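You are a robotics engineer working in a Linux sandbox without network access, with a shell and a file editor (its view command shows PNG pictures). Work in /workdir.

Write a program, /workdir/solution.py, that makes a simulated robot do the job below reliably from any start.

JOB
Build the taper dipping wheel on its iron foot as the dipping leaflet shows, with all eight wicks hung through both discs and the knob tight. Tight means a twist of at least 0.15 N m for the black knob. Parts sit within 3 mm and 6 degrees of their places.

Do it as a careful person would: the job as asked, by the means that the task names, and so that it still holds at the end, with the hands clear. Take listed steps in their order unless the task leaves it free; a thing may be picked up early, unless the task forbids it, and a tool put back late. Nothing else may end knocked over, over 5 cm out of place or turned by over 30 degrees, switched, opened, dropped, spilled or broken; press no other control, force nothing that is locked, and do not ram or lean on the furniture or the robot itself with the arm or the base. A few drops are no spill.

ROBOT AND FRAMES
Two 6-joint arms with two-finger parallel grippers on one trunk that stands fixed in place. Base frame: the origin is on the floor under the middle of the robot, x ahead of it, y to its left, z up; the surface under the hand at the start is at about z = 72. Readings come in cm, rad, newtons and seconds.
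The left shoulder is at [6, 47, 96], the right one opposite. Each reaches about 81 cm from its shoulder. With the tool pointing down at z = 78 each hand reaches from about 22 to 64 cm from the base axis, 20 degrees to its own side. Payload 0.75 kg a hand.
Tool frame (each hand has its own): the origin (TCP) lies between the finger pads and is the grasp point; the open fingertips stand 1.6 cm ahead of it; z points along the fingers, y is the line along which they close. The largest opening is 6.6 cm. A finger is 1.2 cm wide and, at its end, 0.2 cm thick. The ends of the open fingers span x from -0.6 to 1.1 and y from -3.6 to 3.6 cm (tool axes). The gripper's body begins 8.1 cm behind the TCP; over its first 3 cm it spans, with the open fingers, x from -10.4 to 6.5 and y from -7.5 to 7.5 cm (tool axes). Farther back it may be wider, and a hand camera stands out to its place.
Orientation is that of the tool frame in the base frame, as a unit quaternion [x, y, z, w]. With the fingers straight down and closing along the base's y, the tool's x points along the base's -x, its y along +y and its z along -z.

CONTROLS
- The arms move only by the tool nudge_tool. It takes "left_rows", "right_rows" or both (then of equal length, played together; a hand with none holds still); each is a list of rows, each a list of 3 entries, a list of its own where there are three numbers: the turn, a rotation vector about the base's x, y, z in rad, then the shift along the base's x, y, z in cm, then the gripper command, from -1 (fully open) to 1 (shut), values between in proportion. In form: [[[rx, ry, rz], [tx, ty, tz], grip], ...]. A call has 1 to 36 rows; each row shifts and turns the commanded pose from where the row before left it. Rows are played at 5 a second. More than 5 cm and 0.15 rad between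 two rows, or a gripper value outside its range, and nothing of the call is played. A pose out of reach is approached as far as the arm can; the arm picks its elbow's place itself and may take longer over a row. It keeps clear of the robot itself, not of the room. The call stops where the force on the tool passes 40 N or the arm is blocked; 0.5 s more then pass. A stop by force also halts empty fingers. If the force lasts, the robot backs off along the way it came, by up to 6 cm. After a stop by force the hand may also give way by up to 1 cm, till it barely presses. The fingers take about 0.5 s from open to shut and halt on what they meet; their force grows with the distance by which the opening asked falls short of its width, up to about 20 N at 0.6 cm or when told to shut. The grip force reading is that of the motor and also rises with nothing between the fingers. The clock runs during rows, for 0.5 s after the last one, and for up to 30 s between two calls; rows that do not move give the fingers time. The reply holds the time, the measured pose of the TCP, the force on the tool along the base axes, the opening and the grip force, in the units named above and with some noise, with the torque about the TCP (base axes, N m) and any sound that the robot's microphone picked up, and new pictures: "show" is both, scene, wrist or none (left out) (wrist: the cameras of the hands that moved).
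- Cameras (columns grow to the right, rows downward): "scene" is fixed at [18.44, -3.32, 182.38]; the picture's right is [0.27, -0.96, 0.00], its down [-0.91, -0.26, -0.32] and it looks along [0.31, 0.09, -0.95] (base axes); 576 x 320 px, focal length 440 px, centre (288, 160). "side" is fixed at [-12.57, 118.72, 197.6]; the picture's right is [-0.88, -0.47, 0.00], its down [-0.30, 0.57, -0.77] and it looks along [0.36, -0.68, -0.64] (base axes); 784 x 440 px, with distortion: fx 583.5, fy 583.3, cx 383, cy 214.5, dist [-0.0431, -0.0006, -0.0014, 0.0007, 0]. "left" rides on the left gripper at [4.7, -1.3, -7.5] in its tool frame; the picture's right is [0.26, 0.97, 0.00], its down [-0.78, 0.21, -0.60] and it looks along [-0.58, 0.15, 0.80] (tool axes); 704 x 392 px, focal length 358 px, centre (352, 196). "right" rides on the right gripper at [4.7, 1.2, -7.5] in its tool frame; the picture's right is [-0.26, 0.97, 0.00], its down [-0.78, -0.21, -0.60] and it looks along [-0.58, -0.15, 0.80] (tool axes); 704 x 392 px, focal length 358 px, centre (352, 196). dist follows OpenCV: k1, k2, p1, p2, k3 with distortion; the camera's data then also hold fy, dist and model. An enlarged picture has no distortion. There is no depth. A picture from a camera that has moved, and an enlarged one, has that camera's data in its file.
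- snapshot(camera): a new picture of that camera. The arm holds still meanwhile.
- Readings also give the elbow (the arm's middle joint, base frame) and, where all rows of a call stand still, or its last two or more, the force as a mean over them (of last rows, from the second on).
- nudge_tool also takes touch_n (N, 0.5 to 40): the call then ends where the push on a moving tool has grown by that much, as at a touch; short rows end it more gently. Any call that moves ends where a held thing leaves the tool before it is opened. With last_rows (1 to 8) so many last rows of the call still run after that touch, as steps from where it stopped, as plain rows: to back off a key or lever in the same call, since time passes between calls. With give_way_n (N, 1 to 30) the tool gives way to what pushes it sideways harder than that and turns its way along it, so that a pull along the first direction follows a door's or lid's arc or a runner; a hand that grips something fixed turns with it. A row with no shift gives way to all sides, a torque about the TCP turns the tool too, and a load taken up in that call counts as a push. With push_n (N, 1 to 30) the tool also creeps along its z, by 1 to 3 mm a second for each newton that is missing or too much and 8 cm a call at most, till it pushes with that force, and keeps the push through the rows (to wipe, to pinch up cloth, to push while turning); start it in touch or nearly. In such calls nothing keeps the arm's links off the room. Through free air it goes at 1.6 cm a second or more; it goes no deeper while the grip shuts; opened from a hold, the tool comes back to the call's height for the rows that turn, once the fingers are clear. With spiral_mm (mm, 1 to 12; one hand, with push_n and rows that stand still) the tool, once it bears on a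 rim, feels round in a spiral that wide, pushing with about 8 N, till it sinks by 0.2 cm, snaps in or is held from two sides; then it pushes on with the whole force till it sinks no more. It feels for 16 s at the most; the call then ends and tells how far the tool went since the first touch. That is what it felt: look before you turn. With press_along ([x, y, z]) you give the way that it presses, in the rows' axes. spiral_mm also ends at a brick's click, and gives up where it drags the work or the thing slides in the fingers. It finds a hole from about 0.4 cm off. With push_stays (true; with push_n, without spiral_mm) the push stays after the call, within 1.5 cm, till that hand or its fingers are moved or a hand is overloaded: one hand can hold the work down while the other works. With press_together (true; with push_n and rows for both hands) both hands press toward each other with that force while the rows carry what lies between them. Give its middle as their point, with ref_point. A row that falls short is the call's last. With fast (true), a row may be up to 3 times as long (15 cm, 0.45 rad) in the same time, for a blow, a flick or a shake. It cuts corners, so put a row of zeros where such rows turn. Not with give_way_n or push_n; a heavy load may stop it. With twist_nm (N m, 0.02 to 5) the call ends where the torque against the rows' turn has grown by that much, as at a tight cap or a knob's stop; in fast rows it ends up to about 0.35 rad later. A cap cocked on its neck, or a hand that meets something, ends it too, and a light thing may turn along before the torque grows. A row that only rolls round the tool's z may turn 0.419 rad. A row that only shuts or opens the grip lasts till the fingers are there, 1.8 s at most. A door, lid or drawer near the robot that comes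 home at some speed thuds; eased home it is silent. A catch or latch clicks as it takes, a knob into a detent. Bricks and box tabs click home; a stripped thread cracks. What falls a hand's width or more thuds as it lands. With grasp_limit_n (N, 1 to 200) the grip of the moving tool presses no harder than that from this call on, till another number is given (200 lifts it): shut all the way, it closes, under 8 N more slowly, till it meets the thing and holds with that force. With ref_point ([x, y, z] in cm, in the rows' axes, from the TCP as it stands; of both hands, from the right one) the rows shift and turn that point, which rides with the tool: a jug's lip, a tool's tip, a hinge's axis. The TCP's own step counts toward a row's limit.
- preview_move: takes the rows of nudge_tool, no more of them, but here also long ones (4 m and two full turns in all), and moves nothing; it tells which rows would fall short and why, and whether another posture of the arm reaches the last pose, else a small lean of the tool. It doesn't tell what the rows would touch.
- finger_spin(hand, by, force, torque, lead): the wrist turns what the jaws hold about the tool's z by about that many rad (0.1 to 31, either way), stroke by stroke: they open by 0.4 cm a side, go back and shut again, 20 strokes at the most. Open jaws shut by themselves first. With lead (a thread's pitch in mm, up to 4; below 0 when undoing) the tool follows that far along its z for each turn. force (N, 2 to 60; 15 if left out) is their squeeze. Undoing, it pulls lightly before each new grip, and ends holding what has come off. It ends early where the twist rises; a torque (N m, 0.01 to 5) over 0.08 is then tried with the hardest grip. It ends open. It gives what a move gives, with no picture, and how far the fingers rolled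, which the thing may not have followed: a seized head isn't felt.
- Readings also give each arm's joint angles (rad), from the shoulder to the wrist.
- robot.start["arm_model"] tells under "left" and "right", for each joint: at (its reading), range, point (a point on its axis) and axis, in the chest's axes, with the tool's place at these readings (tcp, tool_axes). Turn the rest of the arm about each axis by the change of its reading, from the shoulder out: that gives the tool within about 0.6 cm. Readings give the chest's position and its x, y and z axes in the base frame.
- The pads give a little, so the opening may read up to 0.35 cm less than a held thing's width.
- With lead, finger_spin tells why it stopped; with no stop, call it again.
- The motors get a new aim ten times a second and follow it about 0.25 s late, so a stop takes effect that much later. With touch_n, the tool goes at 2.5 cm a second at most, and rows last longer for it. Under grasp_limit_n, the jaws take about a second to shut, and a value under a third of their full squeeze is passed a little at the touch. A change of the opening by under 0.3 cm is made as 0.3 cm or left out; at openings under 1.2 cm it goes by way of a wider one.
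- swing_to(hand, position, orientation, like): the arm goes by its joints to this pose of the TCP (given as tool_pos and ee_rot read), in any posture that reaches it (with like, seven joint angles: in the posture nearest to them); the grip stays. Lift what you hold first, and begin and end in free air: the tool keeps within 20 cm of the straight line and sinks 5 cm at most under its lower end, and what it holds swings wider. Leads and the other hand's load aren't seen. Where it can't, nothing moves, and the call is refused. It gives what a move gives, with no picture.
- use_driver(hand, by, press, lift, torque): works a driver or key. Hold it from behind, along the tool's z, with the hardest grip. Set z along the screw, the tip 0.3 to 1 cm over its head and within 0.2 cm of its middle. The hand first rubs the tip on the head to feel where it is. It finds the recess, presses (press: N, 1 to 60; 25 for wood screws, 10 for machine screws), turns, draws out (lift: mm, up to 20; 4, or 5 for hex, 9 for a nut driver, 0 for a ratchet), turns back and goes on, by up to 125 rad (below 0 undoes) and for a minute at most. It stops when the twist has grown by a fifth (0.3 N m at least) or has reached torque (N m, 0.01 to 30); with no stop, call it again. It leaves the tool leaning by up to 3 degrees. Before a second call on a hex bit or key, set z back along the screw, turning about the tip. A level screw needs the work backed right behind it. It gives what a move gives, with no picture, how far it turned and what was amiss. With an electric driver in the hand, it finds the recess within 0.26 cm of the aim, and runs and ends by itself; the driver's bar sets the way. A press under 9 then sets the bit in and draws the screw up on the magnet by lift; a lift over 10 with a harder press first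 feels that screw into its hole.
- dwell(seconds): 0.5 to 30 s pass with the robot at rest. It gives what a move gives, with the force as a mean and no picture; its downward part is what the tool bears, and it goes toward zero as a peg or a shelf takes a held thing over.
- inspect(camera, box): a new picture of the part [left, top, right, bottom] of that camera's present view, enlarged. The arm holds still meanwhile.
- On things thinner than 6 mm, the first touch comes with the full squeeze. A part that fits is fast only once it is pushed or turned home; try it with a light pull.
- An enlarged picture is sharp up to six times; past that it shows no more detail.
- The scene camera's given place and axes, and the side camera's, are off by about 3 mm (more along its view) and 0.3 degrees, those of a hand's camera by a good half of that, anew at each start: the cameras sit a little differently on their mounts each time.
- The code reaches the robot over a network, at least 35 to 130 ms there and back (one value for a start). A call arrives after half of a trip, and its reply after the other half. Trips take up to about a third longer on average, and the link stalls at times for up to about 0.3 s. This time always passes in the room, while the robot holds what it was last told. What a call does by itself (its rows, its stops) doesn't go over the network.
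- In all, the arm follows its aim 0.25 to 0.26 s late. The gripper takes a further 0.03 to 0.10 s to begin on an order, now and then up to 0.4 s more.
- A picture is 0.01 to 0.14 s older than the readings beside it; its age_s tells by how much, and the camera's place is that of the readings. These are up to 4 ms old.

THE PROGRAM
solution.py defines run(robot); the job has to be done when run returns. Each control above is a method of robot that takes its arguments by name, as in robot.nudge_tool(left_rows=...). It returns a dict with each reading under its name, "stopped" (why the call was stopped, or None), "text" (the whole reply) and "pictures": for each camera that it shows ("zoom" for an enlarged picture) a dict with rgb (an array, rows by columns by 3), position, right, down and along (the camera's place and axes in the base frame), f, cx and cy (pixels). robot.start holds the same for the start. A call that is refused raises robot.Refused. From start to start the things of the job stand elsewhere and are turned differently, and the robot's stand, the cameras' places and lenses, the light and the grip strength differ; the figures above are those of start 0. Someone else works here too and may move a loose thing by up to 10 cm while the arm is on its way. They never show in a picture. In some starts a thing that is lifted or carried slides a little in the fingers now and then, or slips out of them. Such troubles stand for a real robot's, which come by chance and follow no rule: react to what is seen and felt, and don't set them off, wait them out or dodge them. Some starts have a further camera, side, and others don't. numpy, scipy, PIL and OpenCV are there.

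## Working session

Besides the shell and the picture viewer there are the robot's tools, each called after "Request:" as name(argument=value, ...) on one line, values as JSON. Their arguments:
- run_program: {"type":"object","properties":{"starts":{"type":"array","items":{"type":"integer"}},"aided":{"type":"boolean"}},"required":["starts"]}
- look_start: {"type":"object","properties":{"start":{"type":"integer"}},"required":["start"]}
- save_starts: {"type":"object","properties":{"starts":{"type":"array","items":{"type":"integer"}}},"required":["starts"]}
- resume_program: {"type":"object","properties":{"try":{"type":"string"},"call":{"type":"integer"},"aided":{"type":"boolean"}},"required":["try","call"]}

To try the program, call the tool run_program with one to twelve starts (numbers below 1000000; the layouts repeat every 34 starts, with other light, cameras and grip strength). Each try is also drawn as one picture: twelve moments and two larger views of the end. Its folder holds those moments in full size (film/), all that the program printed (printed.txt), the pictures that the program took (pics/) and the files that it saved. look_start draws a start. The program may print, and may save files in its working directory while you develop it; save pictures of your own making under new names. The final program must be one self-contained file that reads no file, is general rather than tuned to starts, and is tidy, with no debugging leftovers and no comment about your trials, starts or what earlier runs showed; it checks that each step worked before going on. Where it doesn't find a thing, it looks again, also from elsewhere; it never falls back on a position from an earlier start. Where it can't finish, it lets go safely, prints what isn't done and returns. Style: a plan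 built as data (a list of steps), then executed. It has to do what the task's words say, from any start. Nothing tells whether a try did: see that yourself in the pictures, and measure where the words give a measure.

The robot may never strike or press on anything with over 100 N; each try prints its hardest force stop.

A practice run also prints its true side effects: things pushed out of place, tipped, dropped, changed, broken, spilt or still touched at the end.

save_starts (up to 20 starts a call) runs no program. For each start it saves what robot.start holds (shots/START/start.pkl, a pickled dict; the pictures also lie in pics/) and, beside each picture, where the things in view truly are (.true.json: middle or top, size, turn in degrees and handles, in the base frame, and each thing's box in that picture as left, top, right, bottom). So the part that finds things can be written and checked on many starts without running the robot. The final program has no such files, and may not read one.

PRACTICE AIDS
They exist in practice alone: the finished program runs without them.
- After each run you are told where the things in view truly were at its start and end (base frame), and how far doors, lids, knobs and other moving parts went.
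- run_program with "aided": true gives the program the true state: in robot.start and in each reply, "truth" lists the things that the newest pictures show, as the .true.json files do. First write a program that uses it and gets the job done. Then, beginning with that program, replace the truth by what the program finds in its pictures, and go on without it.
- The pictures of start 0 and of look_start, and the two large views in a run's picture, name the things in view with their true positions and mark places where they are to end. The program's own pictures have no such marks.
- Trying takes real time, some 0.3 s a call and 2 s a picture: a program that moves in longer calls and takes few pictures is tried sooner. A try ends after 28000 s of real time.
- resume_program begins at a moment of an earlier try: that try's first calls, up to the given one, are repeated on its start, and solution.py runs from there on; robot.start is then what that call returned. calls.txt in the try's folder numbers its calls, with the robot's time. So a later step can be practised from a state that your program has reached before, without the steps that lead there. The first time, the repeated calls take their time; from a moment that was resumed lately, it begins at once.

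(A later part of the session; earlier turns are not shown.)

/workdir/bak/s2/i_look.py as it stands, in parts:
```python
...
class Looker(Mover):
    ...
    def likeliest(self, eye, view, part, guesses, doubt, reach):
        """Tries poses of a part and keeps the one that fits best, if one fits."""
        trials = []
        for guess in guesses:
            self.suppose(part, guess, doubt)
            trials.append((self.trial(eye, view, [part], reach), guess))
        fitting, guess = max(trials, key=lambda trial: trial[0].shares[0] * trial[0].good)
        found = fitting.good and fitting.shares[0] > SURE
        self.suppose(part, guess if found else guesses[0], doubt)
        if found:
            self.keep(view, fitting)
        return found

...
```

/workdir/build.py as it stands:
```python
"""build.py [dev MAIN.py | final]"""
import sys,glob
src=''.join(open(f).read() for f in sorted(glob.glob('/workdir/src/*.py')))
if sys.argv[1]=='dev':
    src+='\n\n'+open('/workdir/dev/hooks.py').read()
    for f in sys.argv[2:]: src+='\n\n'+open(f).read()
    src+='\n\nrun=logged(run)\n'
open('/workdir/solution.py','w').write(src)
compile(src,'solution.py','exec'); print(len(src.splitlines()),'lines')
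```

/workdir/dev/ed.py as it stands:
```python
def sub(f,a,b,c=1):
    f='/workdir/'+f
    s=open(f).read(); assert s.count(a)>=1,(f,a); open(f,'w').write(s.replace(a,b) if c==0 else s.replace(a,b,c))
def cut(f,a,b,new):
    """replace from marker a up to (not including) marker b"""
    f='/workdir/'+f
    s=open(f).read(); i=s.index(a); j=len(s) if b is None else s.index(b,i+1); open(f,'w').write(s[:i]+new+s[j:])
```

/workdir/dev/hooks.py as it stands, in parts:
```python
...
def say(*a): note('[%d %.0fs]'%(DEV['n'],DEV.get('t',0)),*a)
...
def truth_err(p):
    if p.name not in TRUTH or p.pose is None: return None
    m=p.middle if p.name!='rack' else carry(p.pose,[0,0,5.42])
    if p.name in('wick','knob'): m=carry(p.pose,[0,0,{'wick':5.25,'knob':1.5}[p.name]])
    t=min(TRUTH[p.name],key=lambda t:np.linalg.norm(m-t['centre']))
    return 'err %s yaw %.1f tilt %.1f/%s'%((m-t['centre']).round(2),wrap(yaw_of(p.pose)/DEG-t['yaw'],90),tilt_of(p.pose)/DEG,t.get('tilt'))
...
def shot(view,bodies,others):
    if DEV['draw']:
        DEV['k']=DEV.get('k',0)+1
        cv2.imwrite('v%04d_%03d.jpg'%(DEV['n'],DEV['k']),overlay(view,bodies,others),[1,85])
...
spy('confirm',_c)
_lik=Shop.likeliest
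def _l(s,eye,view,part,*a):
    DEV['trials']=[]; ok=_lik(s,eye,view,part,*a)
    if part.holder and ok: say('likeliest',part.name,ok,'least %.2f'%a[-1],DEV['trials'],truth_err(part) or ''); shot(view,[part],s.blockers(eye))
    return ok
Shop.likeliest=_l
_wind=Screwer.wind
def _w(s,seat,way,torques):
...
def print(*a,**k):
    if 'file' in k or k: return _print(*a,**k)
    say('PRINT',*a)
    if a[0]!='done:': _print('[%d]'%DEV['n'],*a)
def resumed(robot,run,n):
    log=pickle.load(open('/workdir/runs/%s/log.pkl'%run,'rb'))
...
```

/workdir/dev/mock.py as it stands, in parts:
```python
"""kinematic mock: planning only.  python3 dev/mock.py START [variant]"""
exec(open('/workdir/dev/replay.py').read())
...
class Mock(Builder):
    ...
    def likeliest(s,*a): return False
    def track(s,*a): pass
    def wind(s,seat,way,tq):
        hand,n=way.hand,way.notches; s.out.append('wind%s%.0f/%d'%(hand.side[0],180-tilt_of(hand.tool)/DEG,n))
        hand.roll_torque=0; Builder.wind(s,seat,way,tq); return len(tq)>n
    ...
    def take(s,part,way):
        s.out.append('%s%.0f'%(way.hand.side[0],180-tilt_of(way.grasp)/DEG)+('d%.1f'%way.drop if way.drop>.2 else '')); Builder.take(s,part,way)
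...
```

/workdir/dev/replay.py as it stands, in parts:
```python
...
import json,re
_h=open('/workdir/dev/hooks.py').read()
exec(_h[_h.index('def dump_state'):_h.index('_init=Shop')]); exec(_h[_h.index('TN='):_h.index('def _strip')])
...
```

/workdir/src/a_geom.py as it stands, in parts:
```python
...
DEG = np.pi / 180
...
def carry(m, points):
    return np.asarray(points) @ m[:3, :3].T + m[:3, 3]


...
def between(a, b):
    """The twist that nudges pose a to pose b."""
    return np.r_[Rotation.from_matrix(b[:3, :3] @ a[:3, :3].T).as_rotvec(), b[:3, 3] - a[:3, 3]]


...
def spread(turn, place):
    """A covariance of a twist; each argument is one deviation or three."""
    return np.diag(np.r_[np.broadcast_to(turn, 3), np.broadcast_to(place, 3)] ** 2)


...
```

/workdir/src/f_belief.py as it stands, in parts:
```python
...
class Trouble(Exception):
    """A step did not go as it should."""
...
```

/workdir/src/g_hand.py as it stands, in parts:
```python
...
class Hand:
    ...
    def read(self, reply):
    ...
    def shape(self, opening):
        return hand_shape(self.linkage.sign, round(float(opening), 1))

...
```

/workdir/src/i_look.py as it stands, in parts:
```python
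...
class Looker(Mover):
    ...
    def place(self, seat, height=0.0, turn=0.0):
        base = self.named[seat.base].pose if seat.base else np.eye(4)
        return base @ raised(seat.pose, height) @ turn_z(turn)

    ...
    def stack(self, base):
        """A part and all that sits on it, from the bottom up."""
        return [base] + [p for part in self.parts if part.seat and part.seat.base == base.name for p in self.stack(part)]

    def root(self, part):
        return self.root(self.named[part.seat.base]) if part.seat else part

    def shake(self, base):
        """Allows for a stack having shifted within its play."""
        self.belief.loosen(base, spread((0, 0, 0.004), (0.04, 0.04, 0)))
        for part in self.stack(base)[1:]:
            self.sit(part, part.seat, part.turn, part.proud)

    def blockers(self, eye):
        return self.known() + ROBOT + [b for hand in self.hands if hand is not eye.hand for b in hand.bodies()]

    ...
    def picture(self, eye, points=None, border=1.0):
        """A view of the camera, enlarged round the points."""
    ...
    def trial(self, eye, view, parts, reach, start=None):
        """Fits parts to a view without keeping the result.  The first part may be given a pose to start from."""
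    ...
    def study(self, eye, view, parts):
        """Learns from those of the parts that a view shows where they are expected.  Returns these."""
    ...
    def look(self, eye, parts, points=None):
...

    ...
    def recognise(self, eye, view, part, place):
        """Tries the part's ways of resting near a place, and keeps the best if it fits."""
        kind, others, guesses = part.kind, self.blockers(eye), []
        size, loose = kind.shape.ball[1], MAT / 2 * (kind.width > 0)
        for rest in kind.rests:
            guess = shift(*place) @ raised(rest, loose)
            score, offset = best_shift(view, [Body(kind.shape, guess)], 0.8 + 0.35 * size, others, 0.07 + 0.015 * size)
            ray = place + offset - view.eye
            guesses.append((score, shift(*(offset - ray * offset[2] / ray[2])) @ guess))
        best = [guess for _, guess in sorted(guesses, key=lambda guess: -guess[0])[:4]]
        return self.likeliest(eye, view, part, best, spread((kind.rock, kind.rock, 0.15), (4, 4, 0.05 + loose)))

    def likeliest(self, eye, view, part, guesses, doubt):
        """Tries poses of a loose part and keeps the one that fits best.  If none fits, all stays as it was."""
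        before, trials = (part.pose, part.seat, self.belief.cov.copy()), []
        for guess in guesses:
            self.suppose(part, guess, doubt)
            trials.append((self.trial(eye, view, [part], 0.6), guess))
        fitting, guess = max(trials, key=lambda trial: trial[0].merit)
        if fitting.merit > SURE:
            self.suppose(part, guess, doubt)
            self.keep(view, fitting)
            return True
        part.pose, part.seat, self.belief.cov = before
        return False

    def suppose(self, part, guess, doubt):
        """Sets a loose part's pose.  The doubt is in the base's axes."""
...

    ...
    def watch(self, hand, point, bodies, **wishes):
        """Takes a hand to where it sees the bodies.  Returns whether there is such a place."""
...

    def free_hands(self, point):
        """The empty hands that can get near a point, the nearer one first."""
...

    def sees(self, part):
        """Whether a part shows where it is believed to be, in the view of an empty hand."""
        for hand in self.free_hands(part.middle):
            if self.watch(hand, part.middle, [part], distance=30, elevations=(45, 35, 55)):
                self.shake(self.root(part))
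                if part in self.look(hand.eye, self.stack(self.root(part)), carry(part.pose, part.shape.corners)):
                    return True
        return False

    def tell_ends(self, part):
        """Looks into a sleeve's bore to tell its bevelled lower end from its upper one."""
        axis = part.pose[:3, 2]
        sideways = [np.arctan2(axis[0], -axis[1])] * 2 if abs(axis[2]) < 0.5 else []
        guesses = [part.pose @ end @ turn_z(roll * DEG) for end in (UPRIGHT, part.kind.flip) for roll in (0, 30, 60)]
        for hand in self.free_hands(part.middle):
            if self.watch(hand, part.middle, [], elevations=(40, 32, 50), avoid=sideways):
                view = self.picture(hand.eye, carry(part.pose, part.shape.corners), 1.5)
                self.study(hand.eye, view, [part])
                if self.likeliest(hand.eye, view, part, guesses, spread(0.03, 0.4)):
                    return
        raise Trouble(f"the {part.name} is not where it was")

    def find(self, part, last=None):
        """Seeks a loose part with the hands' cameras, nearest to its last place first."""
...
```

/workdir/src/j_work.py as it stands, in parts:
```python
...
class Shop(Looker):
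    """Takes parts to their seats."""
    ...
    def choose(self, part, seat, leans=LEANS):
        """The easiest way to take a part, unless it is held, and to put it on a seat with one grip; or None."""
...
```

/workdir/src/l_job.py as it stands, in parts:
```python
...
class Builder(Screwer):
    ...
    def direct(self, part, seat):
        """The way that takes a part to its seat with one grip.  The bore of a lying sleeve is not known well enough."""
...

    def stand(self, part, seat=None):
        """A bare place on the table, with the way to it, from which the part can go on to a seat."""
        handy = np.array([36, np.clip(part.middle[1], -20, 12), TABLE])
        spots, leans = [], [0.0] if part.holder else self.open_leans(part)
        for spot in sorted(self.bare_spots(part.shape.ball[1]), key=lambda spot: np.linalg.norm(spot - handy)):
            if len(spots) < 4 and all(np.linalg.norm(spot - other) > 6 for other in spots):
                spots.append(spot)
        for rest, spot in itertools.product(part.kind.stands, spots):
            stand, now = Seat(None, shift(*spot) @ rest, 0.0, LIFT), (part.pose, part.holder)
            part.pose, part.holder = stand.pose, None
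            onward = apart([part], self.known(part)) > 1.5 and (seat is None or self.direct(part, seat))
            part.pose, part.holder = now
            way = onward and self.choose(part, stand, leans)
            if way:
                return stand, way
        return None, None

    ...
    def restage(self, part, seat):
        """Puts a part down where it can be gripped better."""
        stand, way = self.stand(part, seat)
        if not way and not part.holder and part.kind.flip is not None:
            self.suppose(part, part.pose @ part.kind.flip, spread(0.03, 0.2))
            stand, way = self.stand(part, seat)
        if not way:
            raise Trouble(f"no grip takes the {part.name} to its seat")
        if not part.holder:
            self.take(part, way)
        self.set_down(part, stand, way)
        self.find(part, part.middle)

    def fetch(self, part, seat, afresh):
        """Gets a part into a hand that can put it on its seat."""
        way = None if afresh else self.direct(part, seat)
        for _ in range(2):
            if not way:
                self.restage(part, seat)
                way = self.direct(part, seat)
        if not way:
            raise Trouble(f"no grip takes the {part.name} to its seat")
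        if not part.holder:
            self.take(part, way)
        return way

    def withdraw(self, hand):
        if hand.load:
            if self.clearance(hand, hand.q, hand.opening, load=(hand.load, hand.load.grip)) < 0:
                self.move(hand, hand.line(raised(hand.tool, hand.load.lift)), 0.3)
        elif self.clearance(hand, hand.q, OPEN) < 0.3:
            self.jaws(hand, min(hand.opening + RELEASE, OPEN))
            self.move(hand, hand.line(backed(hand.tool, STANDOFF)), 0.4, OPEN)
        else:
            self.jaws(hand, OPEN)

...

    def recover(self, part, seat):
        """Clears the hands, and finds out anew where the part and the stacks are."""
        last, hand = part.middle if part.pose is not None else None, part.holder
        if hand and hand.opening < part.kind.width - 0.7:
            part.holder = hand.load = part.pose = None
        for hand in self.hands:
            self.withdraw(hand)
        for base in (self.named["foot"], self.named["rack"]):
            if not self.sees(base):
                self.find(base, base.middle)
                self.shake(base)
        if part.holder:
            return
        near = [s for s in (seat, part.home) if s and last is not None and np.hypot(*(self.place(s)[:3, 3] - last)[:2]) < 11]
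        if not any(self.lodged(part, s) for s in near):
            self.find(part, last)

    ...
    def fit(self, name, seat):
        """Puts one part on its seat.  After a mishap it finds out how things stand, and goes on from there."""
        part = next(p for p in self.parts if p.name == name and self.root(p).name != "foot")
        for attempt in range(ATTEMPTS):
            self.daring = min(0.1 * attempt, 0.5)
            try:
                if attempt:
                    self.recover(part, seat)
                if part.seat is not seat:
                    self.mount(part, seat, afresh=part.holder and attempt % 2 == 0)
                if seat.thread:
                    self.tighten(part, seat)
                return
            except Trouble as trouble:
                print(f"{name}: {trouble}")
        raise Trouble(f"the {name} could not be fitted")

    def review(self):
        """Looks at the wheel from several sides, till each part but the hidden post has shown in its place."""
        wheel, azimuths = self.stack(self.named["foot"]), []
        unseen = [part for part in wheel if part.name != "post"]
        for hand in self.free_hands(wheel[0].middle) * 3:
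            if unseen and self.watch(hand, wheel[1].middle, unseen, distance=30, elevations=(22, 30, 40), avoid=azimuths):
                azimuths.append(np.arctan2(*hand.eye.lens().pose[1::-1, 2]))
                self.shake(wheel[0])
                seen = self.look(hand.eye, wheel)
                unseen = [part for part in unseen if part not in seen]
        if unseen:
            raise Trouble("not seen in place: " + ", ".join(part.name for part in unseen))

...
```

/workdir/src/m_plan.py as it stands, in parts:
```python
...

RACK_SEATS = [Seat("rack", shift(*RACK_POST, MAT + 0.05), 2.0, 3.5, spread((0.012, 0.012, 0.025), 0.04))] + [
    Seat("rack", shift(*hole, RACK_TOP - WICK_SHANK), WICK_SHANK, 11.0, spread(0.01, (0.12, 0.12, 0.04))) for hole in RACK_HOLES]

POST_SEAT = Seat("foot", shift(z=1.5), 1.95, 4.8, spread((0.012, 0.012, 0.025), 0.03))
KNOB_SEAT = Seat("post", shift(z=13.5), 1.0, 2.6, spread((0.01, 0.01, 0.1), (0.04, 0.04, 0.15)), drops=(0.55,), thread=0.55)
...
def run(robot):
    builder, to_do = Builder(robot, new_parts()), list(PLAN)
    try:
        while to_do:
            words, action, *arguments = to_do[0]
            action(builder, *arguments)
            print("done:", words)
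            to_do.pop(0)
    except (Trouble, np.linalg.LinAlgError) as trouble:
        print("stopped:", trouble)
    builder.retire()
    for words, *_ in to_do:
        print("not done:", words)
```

```bash
cd /workdir && python3 - <<'E'
exec(open('/workdir/dev/ed.py').read())
sub('src/i_look.py','def likeliest(self, eye, view, part, guesses, doubt):','def likeliest(self, eye, view, part, guesses, doubt, reach=0.45):')
sub('src/i_look.py','self.trial(eye, view, [part], 0.6), guess','self.trial(eye, view, [part], reach), guess')
sub('src/i_look.py','''            if self.watch(hand, part.middle, [], elevations=(40, 32, 50), avoid=sideways):
                view = self.picture(hand.eye, carry(part.pose, part.shape.corners), 1.5)
                self.study(hand.eye, view, [part])
                if self.likeliest(hand.eye, view, part, guesses, spread(0.03, 0.4)):
''','''            if self.watch(hand, part.middle, [part], elevations=(40, 32, 50), avoid=sideways):
                view = self.picture(hand.eye, carry(part.pose, part.shape.corners), 1.5)
                if self.likeliest(hand.eye, view, part, guesses, spread(0.03, 0.4), 1.2):
''')
cut('src/i_look.py','    def sees(self, part):','    def tell_ends','''    def sees(self, part, *stand_ins):
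        """Whether a part, or a stand-in on its stack, shows where it is believed to be in the view of an empty hand."""
        for hand in self.free_hands(part.middle):
            if self.watch(hand, part.middle, [part], distance=30, elevations=(45, 35, 55)):
                self.shake(self.root(part))
                if {part, *stand_ins} & set(self.look(hand.eye, self.stack(self.root(part)), carry(part.pose, part.shape.corners))):
                    return True
        return False

''')
sub('src/l_job.py','''(seat is None or self.direct(part, seat))''','''(seat is None or self.choose(part, seat))''')
sub('src/l_job.py','''        if not way and not part.holder and part.kind.flip is not None:
            self.suppose(part, part.pose @ part.kind.flip, spread(0.03, 0.2))
            stand, way = self.stand(part, seat)
''','')
cut('src/l_job.py','        way = None if afresh else self.direct(part, seat)','    def withdraw','''        for turn in range(4):
            if part.kind.flip is not None and not part.holder:
                self.tell_ends(part)
            way = None if afresh and not turn else self.direct(part, seat)
            if way:
                if not part.holder:
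                    self.take(part, way)
                return way
            self.restage(part, seat)
        raise Trouble(f"no grip takes the {part.name} to its seat")

''')
cut('src/l_job.py','    def recover(self','        near = [s for','''    def relocate(self, base):
        """Makes sure where a stack stands.  One that shows nowhere else stays where it is believed to be."""
        if not self.sees(*self.stack(base)):
            before = base.pose, self.belief.cov.copy()
            try:
                self.find(base, base.middle)
            except Trouble:
                base.pose, self.belief.cov = before
            self.shake(base)

    def recover(self, part, seat):
        """Clears the hands, and finds out anew where the part and the stacks are."""
        last, hand = part.middle if part.pose is not None else None, part.holder
        if hand and hand.opening < part.kind.width - 0.7:
            part.holder = hand.load = part.pose = None
        for hand in self.hands:
            self.withdraw(hand)
        self.relocate(self.named["foot"])
        if part.holder:
            return
        if part.home:
            self.relocate(self.named["rack"])
''')
sub('src/l_job.py','''        """Looks at the wheel from several sides, till each part but the hidden post has shown in its place."""''','''        """Looks at the wheel from several sides, till all but the hidden post and sleeve have shown in their places."""''')
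sub('src/l_job.py','''if part.name != "post"]''','''if part.name not in ("post", "sleeve")]''')
sub('src/l_job.py','''            except Trouble as trouble:
                print(f"{name}: {trouble}")''','''            except (Trouble, np.linalg.LinAlgError) as trouble:
                print(f"{name}: {trouble}")''')
sub('src/m_plan.py','except (Trouble, np.linalg.LinAlgError) as trouble:','except Exception as trouble:')
sub('src/m_plan.py','2.0, 3.5, spread','2.0, 6.0, spread')
sub('src/m_plan.py','1.95, 4.8,','1.95, 6.0,')
sub('dev/hooks.py','''_lik=Shop.likeliest
def _l(s,eye,view,part,*a):
    DEV['trials']=[]; ok=_lik(s,eye,view,part,*a)
    if part.holder and ok: say('likeliest',part.name,ok,'least %.2f'%a[-1],DEV['trials'],truth_err(part) or ''); shot(view,[part],s.blockers(eye))
    return ok
Shop.likeliest=_l
''','''_track=Shop.track
def _tr(s,eye,view,part):
    DEV['trials']=[]; p=part.pose; _track(s,eye,view,part)
    if len(DEV['trials'])>1: say('track',part.name,'TRACKED %s %.0fdeg'%(between(p,part.pose)[3:],np.linalg.norm(between(p,part.pose)[:3])/DEG) if part.pose is not p else 'kept',DEV['trials'],truth_err(part) or '')
Shop.track=_tr
_te=Shop.tell_ends
def _e(s,part):
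    DEV['trials']=[]
    try: _te(s,part)
    finally: say('ends',DEV['trials'],truth_err(part) or '')
Shop.tell_ends=_e
''')
sub('dev/hooks.py','''    say('PRINT',*a)
''','''    say('PRINT',*a)
    if a[0]=='stopped:' and not isinstance(a[1],Trouble): say(traceback.format_exc())
''')
sub('dev/mock.py','    def track(s,*a): pass\n','    def track(s,*a): pass\n    def tell_ends(s,*a): pass\n')
sub('dev/sm.sh','likeliest','TRACKED|ends')
E
sed -n '/def recover/,/def mount/p' src/l_job.py; (time python3 dev/mock.py) 2>&1 | cut -c1-330
```

```text
    def recover(self, part, seat):
        """Clears the hands, and finds out anew where the part and the stacks are."""
        last, hand = part.middle if part.pose is not None else None, part.holder
        if hand and hand.opening < part.kind.width - 0.7:
            part.holder = hand.load = part.pose = None
        for hand in self.hands:
            self.withdraw(hand)
        self.relocate(self.named["foot"])
        if part.holder:
            return
        if part.home:
            self.relocate(self.named["rack"])
        near = [s for s in (seat, part.home) if s and last is not None and np.hypot(*(self.place(s)[:3, 3] - last)[:2]) < 11]
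        if not any(self.lodged(part, s) for s in near):
            self.find(part, last)

    def mount(self, part, seat, afresh):
Still running in the background as job /tmp/bash_jobs.1000/96bfe9148a95 (pid 6354).
```

```bash
tail -n 24 /tmp/bash_jobs.1000/96bfe9148a95/stdout | cut -c1-300
```

```text
 0 |po l28 |re r28 |sl r55 staged l28 |bl r28 |wi l20 |wi l42 |wi l20 |wi l42 |wi l20 |wi l35 RRT1s |wi l28 |wi l28 |wh r28 |kn l35d0.6 windl35/7 windl35/7 windl35/7 |rev calls 340 parks 12 rows 2446 cpu 61
 1 |po l28 |re r28 |sl r28 |bl r28 |wi l42 |wi l20 |wi l42 |wi l20 |wi l35 RRT1s |wi l20 |wi l28 |wi l28 |wh r28 |kn l35d0.6 windl35/7 windl35/7 windl35/7 |rev calls 328 parks 11 rows 2343 cpu 59
 2 |po l28 |re r28 |sl r28 |bl r28 |wi l42 |wi l20 |wi l20 |wi l42 |wi l28 |wi l28 |wi l20 |wi l35 |wh r28 |kn l35d0.6 windl35/7 windl35/7 windl35/7 |rev calls 327 parks 10 rows 2304 cpu 64
 3 |po l50 |re r35 |sl r35 |bl r35 |wi l50 |wi l28 |wi l28 |wi l50 |wi l35 |wi l35 |wi l28 |wi l42 |wh r35 |kn l28d0.6 RRT2s windl28/4 windl42/6 windl42/6 |rev calls 324 parks 13 rows 2307 cpu 59
 4 |po l28 |re r28 |sl r28 |bl r28 |wi l42 |wi l20 |wi l20 |wi l42 |wi l28 |wi l28 |wi l20 |wi l35 RRT1s |wh r28 |kn l35d0.6 windl35/7 windl35/7 windl35/7 |rev calls 329 parks 12 rows 2333 cpu 70
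 5 |po l10 |re r28 |sl r10 |bl r10 |wi l20 |wi l20 |wi l20 |wi l10 |wi l28 |wi l20 |wi l20 |wi l20 |wh r10 |kn l20d0.6 windl20/8 windr10/8 windr10/8 |rev calls 330 parks 10 rows 2272 cpu 82
 6 |po l10 |re l28 |sl r28 |bl r28 |wi l20 |wi l20 |wi l20 |wi l10 |wi l20 |wi l20 |wi l20 RRT1s |wi l20 |wh r28 |kn l10d0.6 windl10/8 windl0/8 windl0/8 |rev calls 332 parks 13 rows 2306 cpu 68
 7 |po l58 |re r42 RRT1s |sl r42 |bl r42 |wi l35 |wi l66 |wi l35 |wi l66d1.6 |wi l35 |wi l50d0.8 |wi l42 |wi l42 |wh r50 |kn l50d0.6 windl50/1 windr42/4 windr42/4 |rev calls 316 parks 11 rows 2203 cpu 52
 8 |po l28 |re r28 |sl r28 |bl r28 |wi l42 |wi l20 |wi l42 |wi l20 |wi l35 RRT1s |wi l20 |wi l28 |wi l28 |wh r28 |kn l35d0.6 windl35/7 windl35/7 windl35/7 |rev calls 327 parks 10 rows 2339 cpu 63
 9 |po l20 |re r28 |sl r20 |bl r20 |wi l35 |wi l20 |wi l28 |wi l20 |wi l28 RRT1s |wi l20 |wi l20 |wi l20 |wh r20 |kn l28d0.6 windl28/8 windr20/7 windr20/7 |rev calls 328 parks 10 rows 2322 cpu 76
10 |po l20 |re r35 |sl r35 |bl r35 |wi l20 |wi l28 |wi l28 |wi l20 |wi l20 |wi l20 |wi l28 RRT1s |wi l20 |wh r35 |kn l28d0.6 windl28/8 windl20/8 windl20/8 |rev calls 332 parks 13 rows 2310 cpu 65
11 |po l10 |re r28 |sl r28 |bl r28 |wi l20 |wi l20 |wi l20 |wi l20 |wi l20 |wi l20 |wi l20 |wi l20 RRT1s |wh r28 |kn l10d0.6 windl10/8 windl0/8 windl0/8 |rev calls 333 parks 13 rows 2359 cpu 67
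12 |po l20 |re r28 |sl r20 |bl r20 |wi l35 |wi l20 |wi l28 |wi l20 |wi l28 RRT1s |wi l20 |wi l20 |wi l20 |wh r28 |kn l45d0.6 windl45/3 windr20/7 windr20/7 |rev calls 323 parks 10 rows 2332 cpu 79
13 |po l28 |re r28 |sl r28 |bl r28 |wi l42 |wi l20 |wi l20 |wi l42 |wi l28 |wi l28 |wi l20 |wi l35 RRT1s |wh r28 |kn l35d0.6 windl35/7 windl35/7 windl35/7 |rev calls 328 parks 11 rows 2355 cpu 71
14 |po l20 |re r28 |sl r20 |bl r20 |wi l28 |wi l20 |wi l20 |wi l35 |wi l20 |wi l20 |wi l20 |wi l28 RRT1s |wh r20 |kn l28d0.6 windl28/8 windr20/7 windr20/7 |rev calls 330 parks 12 rows 2355 cpu 75
15 |po l0 |re l28 |sl r20 |bl r20 |wi l10 |wi l10 |wi l10 |wi l10 |wi l20 |wi l20 |wi l20 |wi l20 RRT1s |wh r20 |kn l25 RRT3s staged l20d0.6 windl20/8 windl0/8 windl0/8 |rev calls 343 parks 13 rows 2382 cpu 94
16 |po l50 |re r35 |sl r35 |bl r35 |wi l28 |wi l50 |wi l50 |wi l28 |wi l35 |wi l35 |wi l42 RRT0s |wi l28 |wh r35 |kn l42d0.6 windl42/6 windl42/6 windl42/6 |rev calls 325 parks 12 rows 2302 cpu 55
17 |po l10 |re r28 |sl r28 |bl r28 |wi l20 |wi l20 |wi l20 |wi l20 |wi l20 |wi l20 RRT1s |wi l20 |wi l20 |wh r28 |kn l10d0.6 windl10/8 windl0/8 windl0/8 |rev calls 333 parks 13 rows 2324 cpu 70
18 |po l10 |re r28 |sl r28 |bl r28 |wi l20 |wi l20 |wi l20 |wi l10 |wi l20 RRT1s |wi l20 |wi l20 |wi l20 |wh r28 |kn l20d0.6 windl20/8 windl0/8 windl0/8 |rev calls 331 parks 11 rows 2348 cpu 65
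19 |po l10 |re r28 |sl r10 |bl r20 |wi l20 |wi l20 |wi l10 |wi l20 |wi l20 |wi l20 |wi l20 |wi l28 |wh r20 |kn l20d0.6 windl20/8 windr10/8 windr10/8 |rev calls 332 parks 12 rows 2284 cpu 77

real	11m54.723s
user	22m33.852s
sys	0m0.272s
```

```bash
cd /workdir && python3 build.py dev
```

```text
2209 lines
```

Request:
run_program(starts=[0,7,12,15,3,5,10,18], aided=true)

```text
start 0: the program ran to its end; ended at 1194 s after 618 calls; force stops 0; side effects: none; picture: runs/018_start0/film.png
truly, at the start (base frame, cm): square post middle [41.0, 36.0, 79.9], turned -90.0 degrees; red guide disc middle [41.5, -18.3, 73.6], turned -83.0 degrees; blue wick disc middle [46.8, -34.1, 73.7], turned 151.0 degrees; wooden sleeve middle [61.6, -39.9, 73.4], turned -164.0 degrees; white keeper disc middle [57.8, -15.8, 73.4], turned -162.0 degrees; weighted wick middle [50.0, 38.5, 79.0], turned 0.0 degrees; weighted wick middle [50.0, 33.5, 79.0], turned 0.0 degrees; weighted wick middle [50.0, 28.5, 79.0], turned 0.0 degrees; weighted wick middle [50.0, 23.5, 79.0], turned 0.0 degrees; weighted wick middle [55.0, 38.5, 79.0], turned 0.0 degrees; weighted wick middle [55.0, 33.5, 79.0], turned 0.0 degrees; weighted wick middle [55.0, 28.5, 79.0], turned 0.0 degrees; weighted wick middle [55.0, 23.5, 79.0], turned 0.0 degrees; black knob middle [33.7, 27.2, 73.5], turned -94.0 degrees; wick rack board middle [47.0, 31.0, 77.4], turned -90.0 degrees; iron foot middle [47.0, 0.0, 73.7], turned -90.0 degrees
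truly, at the end (base frame, cm): square post middle [47.0, 0.0, 80.8], turned -93.0 degrees; red guide disc middle [47.0, 0.0, 77.5], turned -4.0 degrees; blue wick disc middle [47.0, 0.0, 84.2], turned -94.0 degrees; wooden sleeve middle [47.0, 0.0, 80.8], turned -94.0 degrees; white keeper disc middle [47.0, 0.0, 86.1], turned 177.0 degrees; weighted wick middle [47.4, 4.5, 79.9], turned -34.0 degrees; weighted wick middle [46.7, -4.4, 79.9], turned 112.0 degrees; weighted wick middle [51.5, -0.4, 79.9], turned 40.0 degrees; weighted wick middle [42.6, 0.4, 79.9], turned -18.0 degrees; weighted wick middle [44.1, 3.4, 79.9], turned -34.0 degrees; weighted wick middle [49.8, -3.3, 79.9], turned 56.0 degrees; weighted wick middle [50.4, 2.9, 79.9], turned -6.0 degrees; weighted wick middle [43.7, -2.8, 79.9], turned -37.0 degrees; black knob middle [47.0, 0.0, 88.5], turned 20.0 degrees; wick rack board middle [47.0, 31.0, 77.4], turned -90.0 degrees; disc board middle [49.1, -24.6, 72.3], turned -83.0 degrees

start 7: the program ran to its end; ended at 1170 s after 631 calls; force stops 0; side effects: none; picture: runs/018_start7/film.png
truly, at the start (base frame, cm): square post middle [49.9, 35.2, 79.9], turned -93.0 degrees; red guide disc middle [49.7, -15.3, 73.6], turned 101.0 degrees; blue wick disc middle [57.8, -41.6, 73.5], turned -24.0 degrees; wooden sleeve middle [59.4, -27.4, 74.9], turned 70.0 degrees; white keeper disc middle [72.6, -25.4, 73.2], turned -76.0 degrees; weighted wick middle [59.0, 37.2, 79.0], turned -3.0 degrees; weighted wick middle [58.7, 32.2, 79.0], turned -3.0 degrees; weighted wick middle [58.4, 27.2, 79.0], turned -3.0 degrees; weighted wick middle [58.1, 22.2, 79.0], turned -3.0 degrees; weighted wick middle [64.0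, 36.9, 79.0], turned -3.0 degrees; weighted wick middle [63.7, 31.9, 79.0], turned -3.0 degrees; weighted wick middle [63.4, 26.9, 79.0], turned -3.0 degrees; weighted wick middle [63.1, 22.0, 79.0], turned -3.0 degrees; black knob middle [39.4, 26.4, 73.5], turned 93.0 degrees; wick rack board middle [55.6, 29.9, 77.4], turned -93.0 degrees; iron foot middle [57.0, 0.0, 73.7], turned -90.0 degrees
truly, at the end (base frame, cm): square post middle [57.0, 0.0, 80.8], turned 178.0 degrees; red guide disc middle [57.0, 0.0, 77.5], turned 177.0 degrees; blue wick disc middle [57.0, 0.0, 84.2], turned 88.0 degrees; wooden sleeve middle [57.0, 0.0, 80.8], turned -3.0 degrees; white keeper disc middle [57.0, 0.0, 86.1], turned -3.0 degrees; weighted wick middle [57.3, 4.5, 79.9], turned -9.0 degrees; weighted wick middle [56.7, -4.3, 79.9], turned -76.0 degrees; weighted wick middle [61.4, -0.1, 79.9], turned -139.0 degrees; weighted wick middle [52.5, 0.4, 79.9], turned 17.0 degrees; weighted wick middle [54.0, 3.3, 79.9], turned -2.0 degrees; weighted wick middle [59.9, -3.2, 79.9], turned 32.0 degrees; weighted wick middle [60.4, 2.9, 79.9], turned -70.0 degrees; weighted wick middle [53.7, -2.9, 79.9], turned 10.0 degrees; black knob middle [57.0, 0.0, 88.5], turned -80.0 degrees; wick rack board middle [55.6, 29.9, 77.4], turned -93.0 degrees; disc board middle [56.4, -24.7, 72.3], turned -86.0 degrees

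start 12: the program ran to its end; ended at 1114 s after 581 calls; force stops 0; side effects: none; picture: runs/018_start12/film.png
truly, at the start (base frame, cm): square post middle [36.0, 36.0, 79.9], turned -90.0 degrees; red guide disc middle [39.9, -17.8, 73.6], turned 33.0 degrees; blue wick disc middle [39.9, -42.2, 73.5], turned 163.0 degrees; wooden sleeve middle [41.0, -28.4, 74.9], turned 164.0 degrees; white keeper disc middle [65.5, -19.5, 72.9], turned 180.0 degrees; weighted wick middle [45.0, 38.5, 79.0], turned 0.0 degrees; weighted wick middle [45.0, 33.5, 79.0], turned 0.0 degrees; weighted wick middle [45.0, 28.5, 79.0], turned 0.0 degrees; weighted wick middle [45.0, 23.5, 79.0], turned 0.0 degrees; weighted wick middle [50.0, 38.5, 79.0], turned 0.0 degrees; black knob middle [27.4, 22.1, 73.6], turned 92.0 degrees; wick rack board middle [42.0, 31.0, 77.4], turned -90.0 degrees; sticky-footed wick middle [50.0, 55.1, 75.7], turned 0.0 degrees; wick plate middle [50.0, 62.0, 72.2], turned -90.0 degrees; iron foot middle [42.0, 0.0, 73.7], turned -90.0 degrees; drilled craft stick middle [62.0, 54.8, 73.5], turned -90.0 degrees
truly, at the end (base frame, cm): square post middle [42.0, 0.0, 80.8], turned -93.0 degrees; red guide disc middle [42.0, 0.0, 77.5], turned -4.0 degrees; blue wick disc middle [42.0, 0.0, 84.2], turned -94.0 degrees; wooden sleeve middle [42.0, 0.0, 80.8], turned -94.0 degrees; white keeper disc middle [42.0, 0.0, 86.1], turned 176.0 degrees; weighted wick middle [42.3, 4.4, 79.9], turned -7.0 degrees; weighted wick middle [41.7, -4.6, 79.9], turned 8.0 degrees; weighted wick middle [46.4, -0.3, 79.9], turned -20.0 degrees; weighted wick middle [37.7, 0.4, 79.9], turned -18.0 degrees; weighted wick middle [39.2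, 3.4, 79.9], turned -29.0 degrees; weighted wick middle [44.8, -3.5, 79.9], turned 10.0 degrees; weighted wick middle [45.3, 2.9, 79.9], turned -21.0 degrees; weighted wick middle [38.7, -2.9, 79.9], turned -35.0 degrees; black knob middle [42.0, 0.0, 88.5], turned 115.0 degrees; wick rack board middle [42.0, 30.9, 77.4], turned -90.0 degrees; disc board middle [37.7, -25.1, 72.3], turned -88.0 degrees

start 15: the program ran to its end; ended at 1153 s after 563 calls; force stops 0; side effects: none; picture: runs/018_start15/film.png
truly, at the start (base frame, cm): square post middle [31.6, 40.6, 79.9], turned -91.0 degrees; red guide disc middle [29.1, -14.0, 73.6], turned -90.0 degrees; blue wick disc middle [32.7, -30.1, 73.7], turned -104.0 degrees; wooden sleeve middle [43.0, -28.3, 74.9], turned -90.0 degrees; white keeper disc middle [47.3, -11.0, 73.4], turned 117.0 degrees; weighted wick middle [40.6, 43.0, 79.0], turned -1.0 degrees; weighted wick middle [40.6, 38.0, 79.0], turned -1.0 degrees; weighted wick middle [40.5, 33.0, 79.0], turned -1.0 degrees; weighted wick middle [40.4, 28.0, 79.0], turned -1.0 degrees; weighted wick middle [45.6, 42.9, 79.0], turned -1.0 degrees; weighted wick middle [45.6, 37.9, 79.0], turned -1.0 degrees; weighted wick middle [45.5, 32.9, 79.0], turned -1.0 degrees; weighted wick middle [45.4, 27.9, 79.0], turned -1.0 degrees; black knob middle [20.5, 39.4, 73.5], turned -109.0 degrees; iron foot middle [37.0, 5.0, 73.7], turned -90.0 degrees; disc board middle [36.0, -21.1, 72.3], turned -90.0 degrees
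truly, at the end (base frame, cm): square post middle [37.0, 5.0, 80.8], turned 177.0 degrees; red guide disc middle [37.0, 5.0, 77.5], turned -91.0 degrees; blue wick disc middle [37.0, 5.0, 84.2], turned 179.0 degrees; wooden sleeve middle [37.0, 5.0, 80.8], turned -2.0 degrees; white keeper disc middle [37.0, 5.0, 86.1], turned 86.0 degrees; weighted wick middle [36.9, 0.6, 79.9], turned -45.0 degrees; weighted wick middle [37.1, 9.4, 79.9], turned -25.0 degrees; weighted wick middle [32.6, 5.2, 79.9], turned -30.0 degrees; weighted wick middle [41.5, 4.9, 79.9], turned -45.0 degrees; weighted wick middle [40.2, 1.9, 79.9], turned -42.0 degrees; weighted wick middle [33.9, 8.1, 79.9], turned -48.0 degrees; weighted wick middle [33.8, 2.0, 79.9], turned -46.0 degrees; weighted wick middle [40.2, 8.0, 79.9], turned -28.0 degrees; black knob middle [37.0, 5.0, 88.5], turned 40.0 degrees; wick rack board middle [37.6, 35.5, 77.4], turned -91.0 degrees; disc board middle [36.0, -21.1, 72.3], turned -90.0 degrees

start 3: the program ran to its end; ended at 1183 s after 627 calls; force stops 0; side effects: none; picture: runs/018_start3/film.png
truly, at the start (base frame, cm): square post middle [44.5, 34.1, 79.9], turned -86.0 degrees; red guide disc middle [42.9, -15.8, 73.6], turned -113.0 degrees; blue wick disc middle [50.3, -31.5, 73.7], turned 89.0 degrees; wooden sleeve middle [60.6, -37.8, 74.9], turned -102.0 degrees; white keeper disc middle [63.2, -15.5, 73.4], turned 164.0 degrees; weighted wick middle [53.3, 37.3, 79.0], turned 4.0 degrees; weighted wick middle [53.6, 32.3, 79.0], turned 4.0 degrees; weighted wick middle [54.0, 27.3, 79.0], turned 4.0 degrees; weighted wick middle [54.4, 22.3, 79.0], turned 4.0 degrees; weighted wick middle [58.2,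 37.6, 79.0], turned 4.0 degrees; weighted wick middle [58.6, 32.6, 79.0], turned 4.0 degrees; weighted wick middle [59.0, 27.7, 79.0], turned 4.0 degrees; weighted wick middle [59.3, 22.7, 79.0], turned 4.0 degrees; black knob middle [50.9, 42.9, 73.5], turned 43.0 degrees; wick rack board middle [50.8, 29.6, 77.4], turned -86.0 degrees; iron foot middle [52.0, 0.0, 73.7], turned -90.0 degrees
truly, at the end (base frame, cm): square post middle [52.0, 0.0, 80.8], turned 87.0 degrees; red guide disc middle [52.0, 0.0, 77.5], turned -2.0 degrees; blue wick disc middle [52.0, 0.0, 84.2], turned -3.0 degrees; wooden sleeve middle [52.0, 0.0, 80.8], turned -3.0 degrees; white keeper disc middle [52.0, 0.0, 86.1], turned 177.0 degrees; weighted wick middle [51.8, -4.5, 79.9], turned 87.0 degrees; weighted wick middle [52.2, 4.3, 79.9], turned -2.0 degrees; weighted wick middle [47.5, 0.2, 79.9], turned -4.0 degrees; weighted wick middle [56.4, -0.3, 79.9], turned -125.0 degrees; weighted wick middle [55.0, -3.4, 79.9], turned 44.0 degrees; weighted wick middle [49.1, 3.2, 79.9], turned -21.0 degrees; weighted wick middle [48.6, -3.2, 79.9], turned -48.0 degrees; weighted wick middle [55.3, 2.9, 79.9], turned -3.0 degrees; black knob middle [52.0, 0.0, 88.5], turned 51.0 degrees; wick rack board middle [50.9, 29.5, 77.4], turned -86.0 degrees; disc board middle [52.0, -25.0, 72.3], turned -90.0 degrees

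start 5: the program ran to its end; ended at 1141 s after 573 calls; force stops 0; side effects: none; picture: runs/018_start5/film.png
truly, at the start (base frame, cm): square post middle [31.0, 36.0, 79.9], turned -90.0 degrees; red guide disc middle [29.4, -18.9, 73.6], turned 101.0 degrees; blue wick disc middle [36.3, -43.1, 73.5], turned 101.0 degrees; wooden sleeve middle [40.3, -29.2, 74.9], turned -60.0 degrees; white keeper disc middle [54.5, -31.6, 73.2], turned 160.0 degrees; weighted wick middle [40.0, 38.5, 79.0], turned 0.0 degrees; weighted wick middle [40.0, 33.5, 79.0], turned 0.0 degrees; weighted wick middle [40.0, 28.5, 79.0], turned 0.0 degrees; weighted wick middle [40.0, 23.5, 79.0], turned 0.0 degrees; weighted wick middle [45.0, 38.5, 79.0], turned 0.0 degrees; weighted wick middle [45.0, 33.5, 79.0], turned 0.0 degrees; weighted wick middle [45.0, 28.5, 79.0], turned 0.0 degrees; weighted wick middle [45.0, 23.5, 79.0], turned 0.0 degrees; black knob middle [28.1, 28.2, 74.1], turned 68.0 degrees; wick rack board middle [37.0, 31.0, 77.4], turned -90.0 degrees; iron foot middle [37.0, 0.0, 73.7], turned -90.0 degrees
truly, at the end (base frame, cm): square post middle [37.0, 0.0, 80.8], turned 178.0 degrees; red guide disc middle [37.0, 0.0, 77.5], turned -3.0 degrees; blue wick disc middle [37.0, 0.0, 84.2], turned -93.0 degrees; wooden sleeve middle [37.0, 0.0, 80.8], turned -93.0 degrees; white keeper disc middle [37.0, 0.0, 86.1], turned 177.0 degrees; weighted wick middle [37.3, 4.5, 79.9], turned -46.0 degrees; weighted wick middle [36.8, -4.4, 79.9], turned -39.0 degrees; weighted wick middle [41.4, -0.3, 79.9], turned -79.0 degrees; weighted wick middle [32.6, 0.3, 79.9], turned -50.0 degrees; weighted wick middle [34.1, 3.4,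 79.9], turned -34.0 degrees; weighted wick middle [40.1, -3.3, 79.9], turned -63.0 degrees; weighted wick middle [40.2, 3.0, 79.9], turned -44.0 degrees; weighted wick middle [33.7, -2.9, 79.9], turned -37.0 degrees; black knob middle [37.0, 0.0, 88.5], turned 0.0 degrees; wick rack board middle [37.0, 31.0, 77.4], turned -90.0 degrees; disc board middle [37.6, -26.8, 72.3], turned -93.0 degrees

start 10: the program ran to its end; ended at 1110 s after 577 calls; force stops 0; side effects: none; picture: runs/018_start10/film.png
truly, at the start (base frame, cm): square post middle [39.8, 41.2, 79.9], turned -93.0 degrees; red guide disc middle [39.2, -13.1, 73.6], turned -87.0 degrees; blue wick disc middle [36.5, -33.9, 73.7], turned -110.0 degrees; wooden sleeve middle [50.5, -30.0, 74.9], turned -38.0 degrees; white keeper disc middle [63.8, -25.2, 73.2], turned 174.0 degrees; weighted wick middle [49.0, 43.2, 79.0], turned -3.0 degrees; weighted wick middle [48.7, 38.2, 79.0], turned -3.0 degrees; weighted wick middle [48.4, 33.2, 79.0], turned -3.0 degrees; weighted wick middle [48.1, 28.2, 79.0], turned -3.0 degrees; weighted wick middle [54.0, 42.9, 79.0], turned -3.0 degrees; weighted wick middle [53.7, 37.9, 79.0], turned -3.0 degrees; weighted wick middle [53.4, 32.9, 79.0], turned -3.0 degrees; weighted wick middle [53.1, 27.9, 79.0], turned -3.0 degrees; black knob middle [41.9, 33.3, 74.1], turned 147.0 degrees; wick rack board middle [45.5, 35.9, 77.4], turned -93.0 degrees; iron foot middle [47.0, 5.0, 73.7], turned -90.0 degrees
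truly, at the end (base frame, cm): square post middle [47.0, 5.0, 80.8], turned -92.0 degrees; red guide disc middle [47.0, 5.0, 77.5], turned -1.0 degrees; blue wick disc middle [47.0, 5.0, 84.2], turned -1.0 degrees; wooden sleeve middle [47.0, 5.0, 80.8], turned 87.0 degrees; white keeper disc middle [47.0, 5.0, 86.1], turned 177.0 degrees; weighted wick middle [47.1, 9.4, 79.9], turned -32.0 degrees; weighted wick middle [46.9, 0.6, 79.9], turned 26.0 degrees; weighted wick middle [51.5, 5.0, 79.9], turned -31.0 degrees; weighted wick middle [42.6, 5.2, 79.9], turned -35.0 degrees; weighted wick middle [43.9, 8.2, 79.9], turned -46.0 degrees; weighted wick middle [50.1, 1.9, 79.9], turned -16.0 degrees; weighted wick middle [50.3, 8.0, 79.9], turned -33.0 degrees; weighted wick middle [43.7, 2.0, 79.9], turned -33.0 degrees; black knob middle [47.0, 5.0, 88.5], turned 112.0 degrees; wick rack board middle [45.6, 35.9, 77.4], turned -94.0 degrees; disc board middle [46.3, -20.0, 72.3], turned -87.0 degrees

start 18: the program ran to its end; ended at 1122 s after 580 calls; force stops 0; side effects: none; picture: runs/018_start18/film.png
truly, at the start (base frame, cm): square post middle [34.7, 38.8, 79.9], turned -86.0 degrees; red guide disc middle [39.8, -17.4, 73.6], turned 176.0 degrees; blue wick disc middle [35.6, -33.0, 73.7], turned 118.0 degrees; wooden sleeve middle [50.8, -31.5, 74.9], turned -118.0 degrees; white keeper disc middle [56.3, -12.9, 73.3], turned 23.0 degrees; weighted wick middle [43.5, 42.0, 79.0], turned 4.0 degrees; weighted wick middle [43.9, 37.0, 79.0], turned 4.0 degrees; weighted wick middle [44.3, 32.0, 79.0], turned 4.0 degrees; weighted wick middle [44.7, 27.0, 79.0], turned 4.0 degrees; weighted wick middle [48.5,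 42.4, 79.0], turned 4.0 degrees; weighted wick middle [48.9, 37.4, 79.0], turned 4.0 degrees; weighted wick middle [49.3, 32.4, 79.0], turned 4.0 degrees; weighted wick middle [49.7, 27.4, 79.0], turned 4.0 degrees; black knob middle [39.1, 44.4, 74.1], turned -2.0 degrees; wick rack board middle [41.1, 34.3, 77.4], turned -86.0 degrees; iron foot middle [42.0, 5.0, 73.7], turned -90.0 degrees
truly, at the end (base frame, cm): square post middle [42.0, 5.0, 80.8], turned 177.0 degrees; red guide disc middle [42.0, 5.0, 77.5], turned 86.0 degrees; blue wick disc middle [42.0, 5.0, 84.2], turned -94.0 degrees; wooden sleeve middle [42.0, 5.0, 80.8], turned 176.0 degrees; white keeper disc middle [42.0, 5.0, 86.1], turned 87.0 degrees; weighted wick middle [42.4, 9.5, 79.9], turned -64.0 degrees; weighted wick middle [41.7, 0.5, 79.9], turned -80.0 degrees; weighted wick middle [46.5, 4.6, 79.9], turned -19.0 degrees; weighted wick middle [37.5, 5.4, 79.9], turned -34.0 degrees; weighted wick middle [39.1, 8.5, 79.9], turned -50.0 degrees; weighted wick middle [45.0, 1.6, 79.9], turned -35.0 degrees; weighted wick middle [45.4, 7.9, 79.9], turned -34.0 degrees; weighted wick middle [38.7, 2.1, 79.9], turned -20.0 degrees; black knob middle [42.0, 5.0, 88.5], turned 38.0 degrees; wick rack board middle [41.1, 34.2, 77.4], turned -85.0 degrees; disc board middle [42.0, -18.5, 72.3], turned -88.0 degrees
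```

```bash
cd /workdir; cp solution.py bak/sol_018.py; for r in runs/018_*; do echo "== $r"; cat $r/printed.txt | cut -c1-150; grep -E "TRACKED|STOPPED|SOUND|INHAND|slide.*False|TIGHT|^\[.*cpu" $r/say.txt | cut -c1-170; done
```

```text
== runs/018_start0
[302 637s] INHAND wick [ 0.15 -0.28  0.06  0.42]
[307 651s] INHAND wick [-0.24  0.15 -0.18 -0.38]
[356 744s] INHAND white keeper [ 0.12 -0.03  0.68  0.1 ]
[361 759s] INHAND white keeper [ 0.01 -0.02 -0.57 -0.1 ]
[605 1164s] wind right TIGHT lean 29 [-0.07  0.02 -0.    0.05  0.06  0.12  0.26] w 3.2 [([46.9, 0.1, 88.5], 18.0), ([47.0, 0.0, 73.7], -90.0)]
[618 1194s] cpu 116
== runs/018_start10
[346 722s] INHAND knob [-0.06 -0.05 -0.05  0.41]
[564 1077s] wind left TIGHT lean 20 [0.11 0.27 0.41] w 3.16 [([47.0, 5.1, 88.5], 109.0), ([47.0, 5.0, 73.7], -90.0)]
[577 1110s] cpu 112
== runs/018_start12
[55 84s] INHAND post [ 0.51  0.15 -0.05  0.02]
[162 315s] INHAND wick [ 0.38  0.01 -0.08 -0.01]
[185 363s] INHAND wick [ 0.36 -0.03 -0.18  0.13]
[208 408s] INHAND wick [ 0.36 -0.02 -0.16  0.05]
[232 459s] INHAND wick [ 0.34 -0.05 -0.08  0.09]
[280 568s] INHAND wick [ 0.39 -0.06 -0.21  0.07]
[303 619s] INHAND wick [ 0.38  0.12 -0.12 -0.13]
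[568 1081s] wind right TIGHT lean 11 [-0.    0.04  0.01  0.08  0.23  0.31] w 3.23 [([42.0, 0.0, 88.5], 115.0), ([42.0, 0.0, 73.7], -90.0)]
[581 1114s] cpu 124
== runs/018_start15
[336 758s] INHAND knob [-0.04 -0.09 -0.11  0.31]
[550 1119s] wind left TIGHT lean 0 [0.24 0.35] w 3.25 [([37.1, 5.0, 88.5], 39.0), ([37.0, 5.0, 73.7], -90.0)]
[563 1153s] cpu 133
== runs/018_start18
[353 745s] INHAND knob [-0.14 -0.11  0.1   0.59]
[358 759s] INHAND knob [ 0.25  0.05  0.04 -0.31]
[566 1084s] wind left TIGHT lean 1 [0.15 0.33 0.51] w 3.2 [([42.0, 5.0, 88.5], 36.0), ([42.0, 5.0, 73.7], -90.0)]
[580 1122s] cpu 117
== runs/018_start3
[85 127s] INHAND post [ 0.48 -0.09  0.03  0.16]
[243 464s] INHAND wick [ 0.35 -0.   -0.1   0.02]
[382 772s] INHAND knob [ 0.3  -0.22 -0.05  0.34]
[614 1154s] wind left TIGHT lean 42 [-0.04 -0.03  0.01  0.1   0.11  0.24] w 3.21 [([52.1, 0.0, 88.5], 50.0), ([52.0, 0.0, 73.7], -90.0)]
[627 1183s] cpu 114
== runs/018_start5
[337 747s] INHAND knob [-0.18  0.04  0.02  0.51]
[560 1108s] wind right TIGHT lean 10 [0.18 0.36] w 3.22 [([36.9, 0.1, 88.5], -2.0), ([37.0, 0.0, 73.7], -90.0)]
[573 1141s] cpu 130
== runs/018_start7
[618 1142s] wind left TIGHT lean 41 [0.17 0.25] w 3.19 [([57.1, 0.1, 88.5], -83.0), ([57.0, 0.0, 73.7], -90.0)]
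[631 1170s] cpu 93
```

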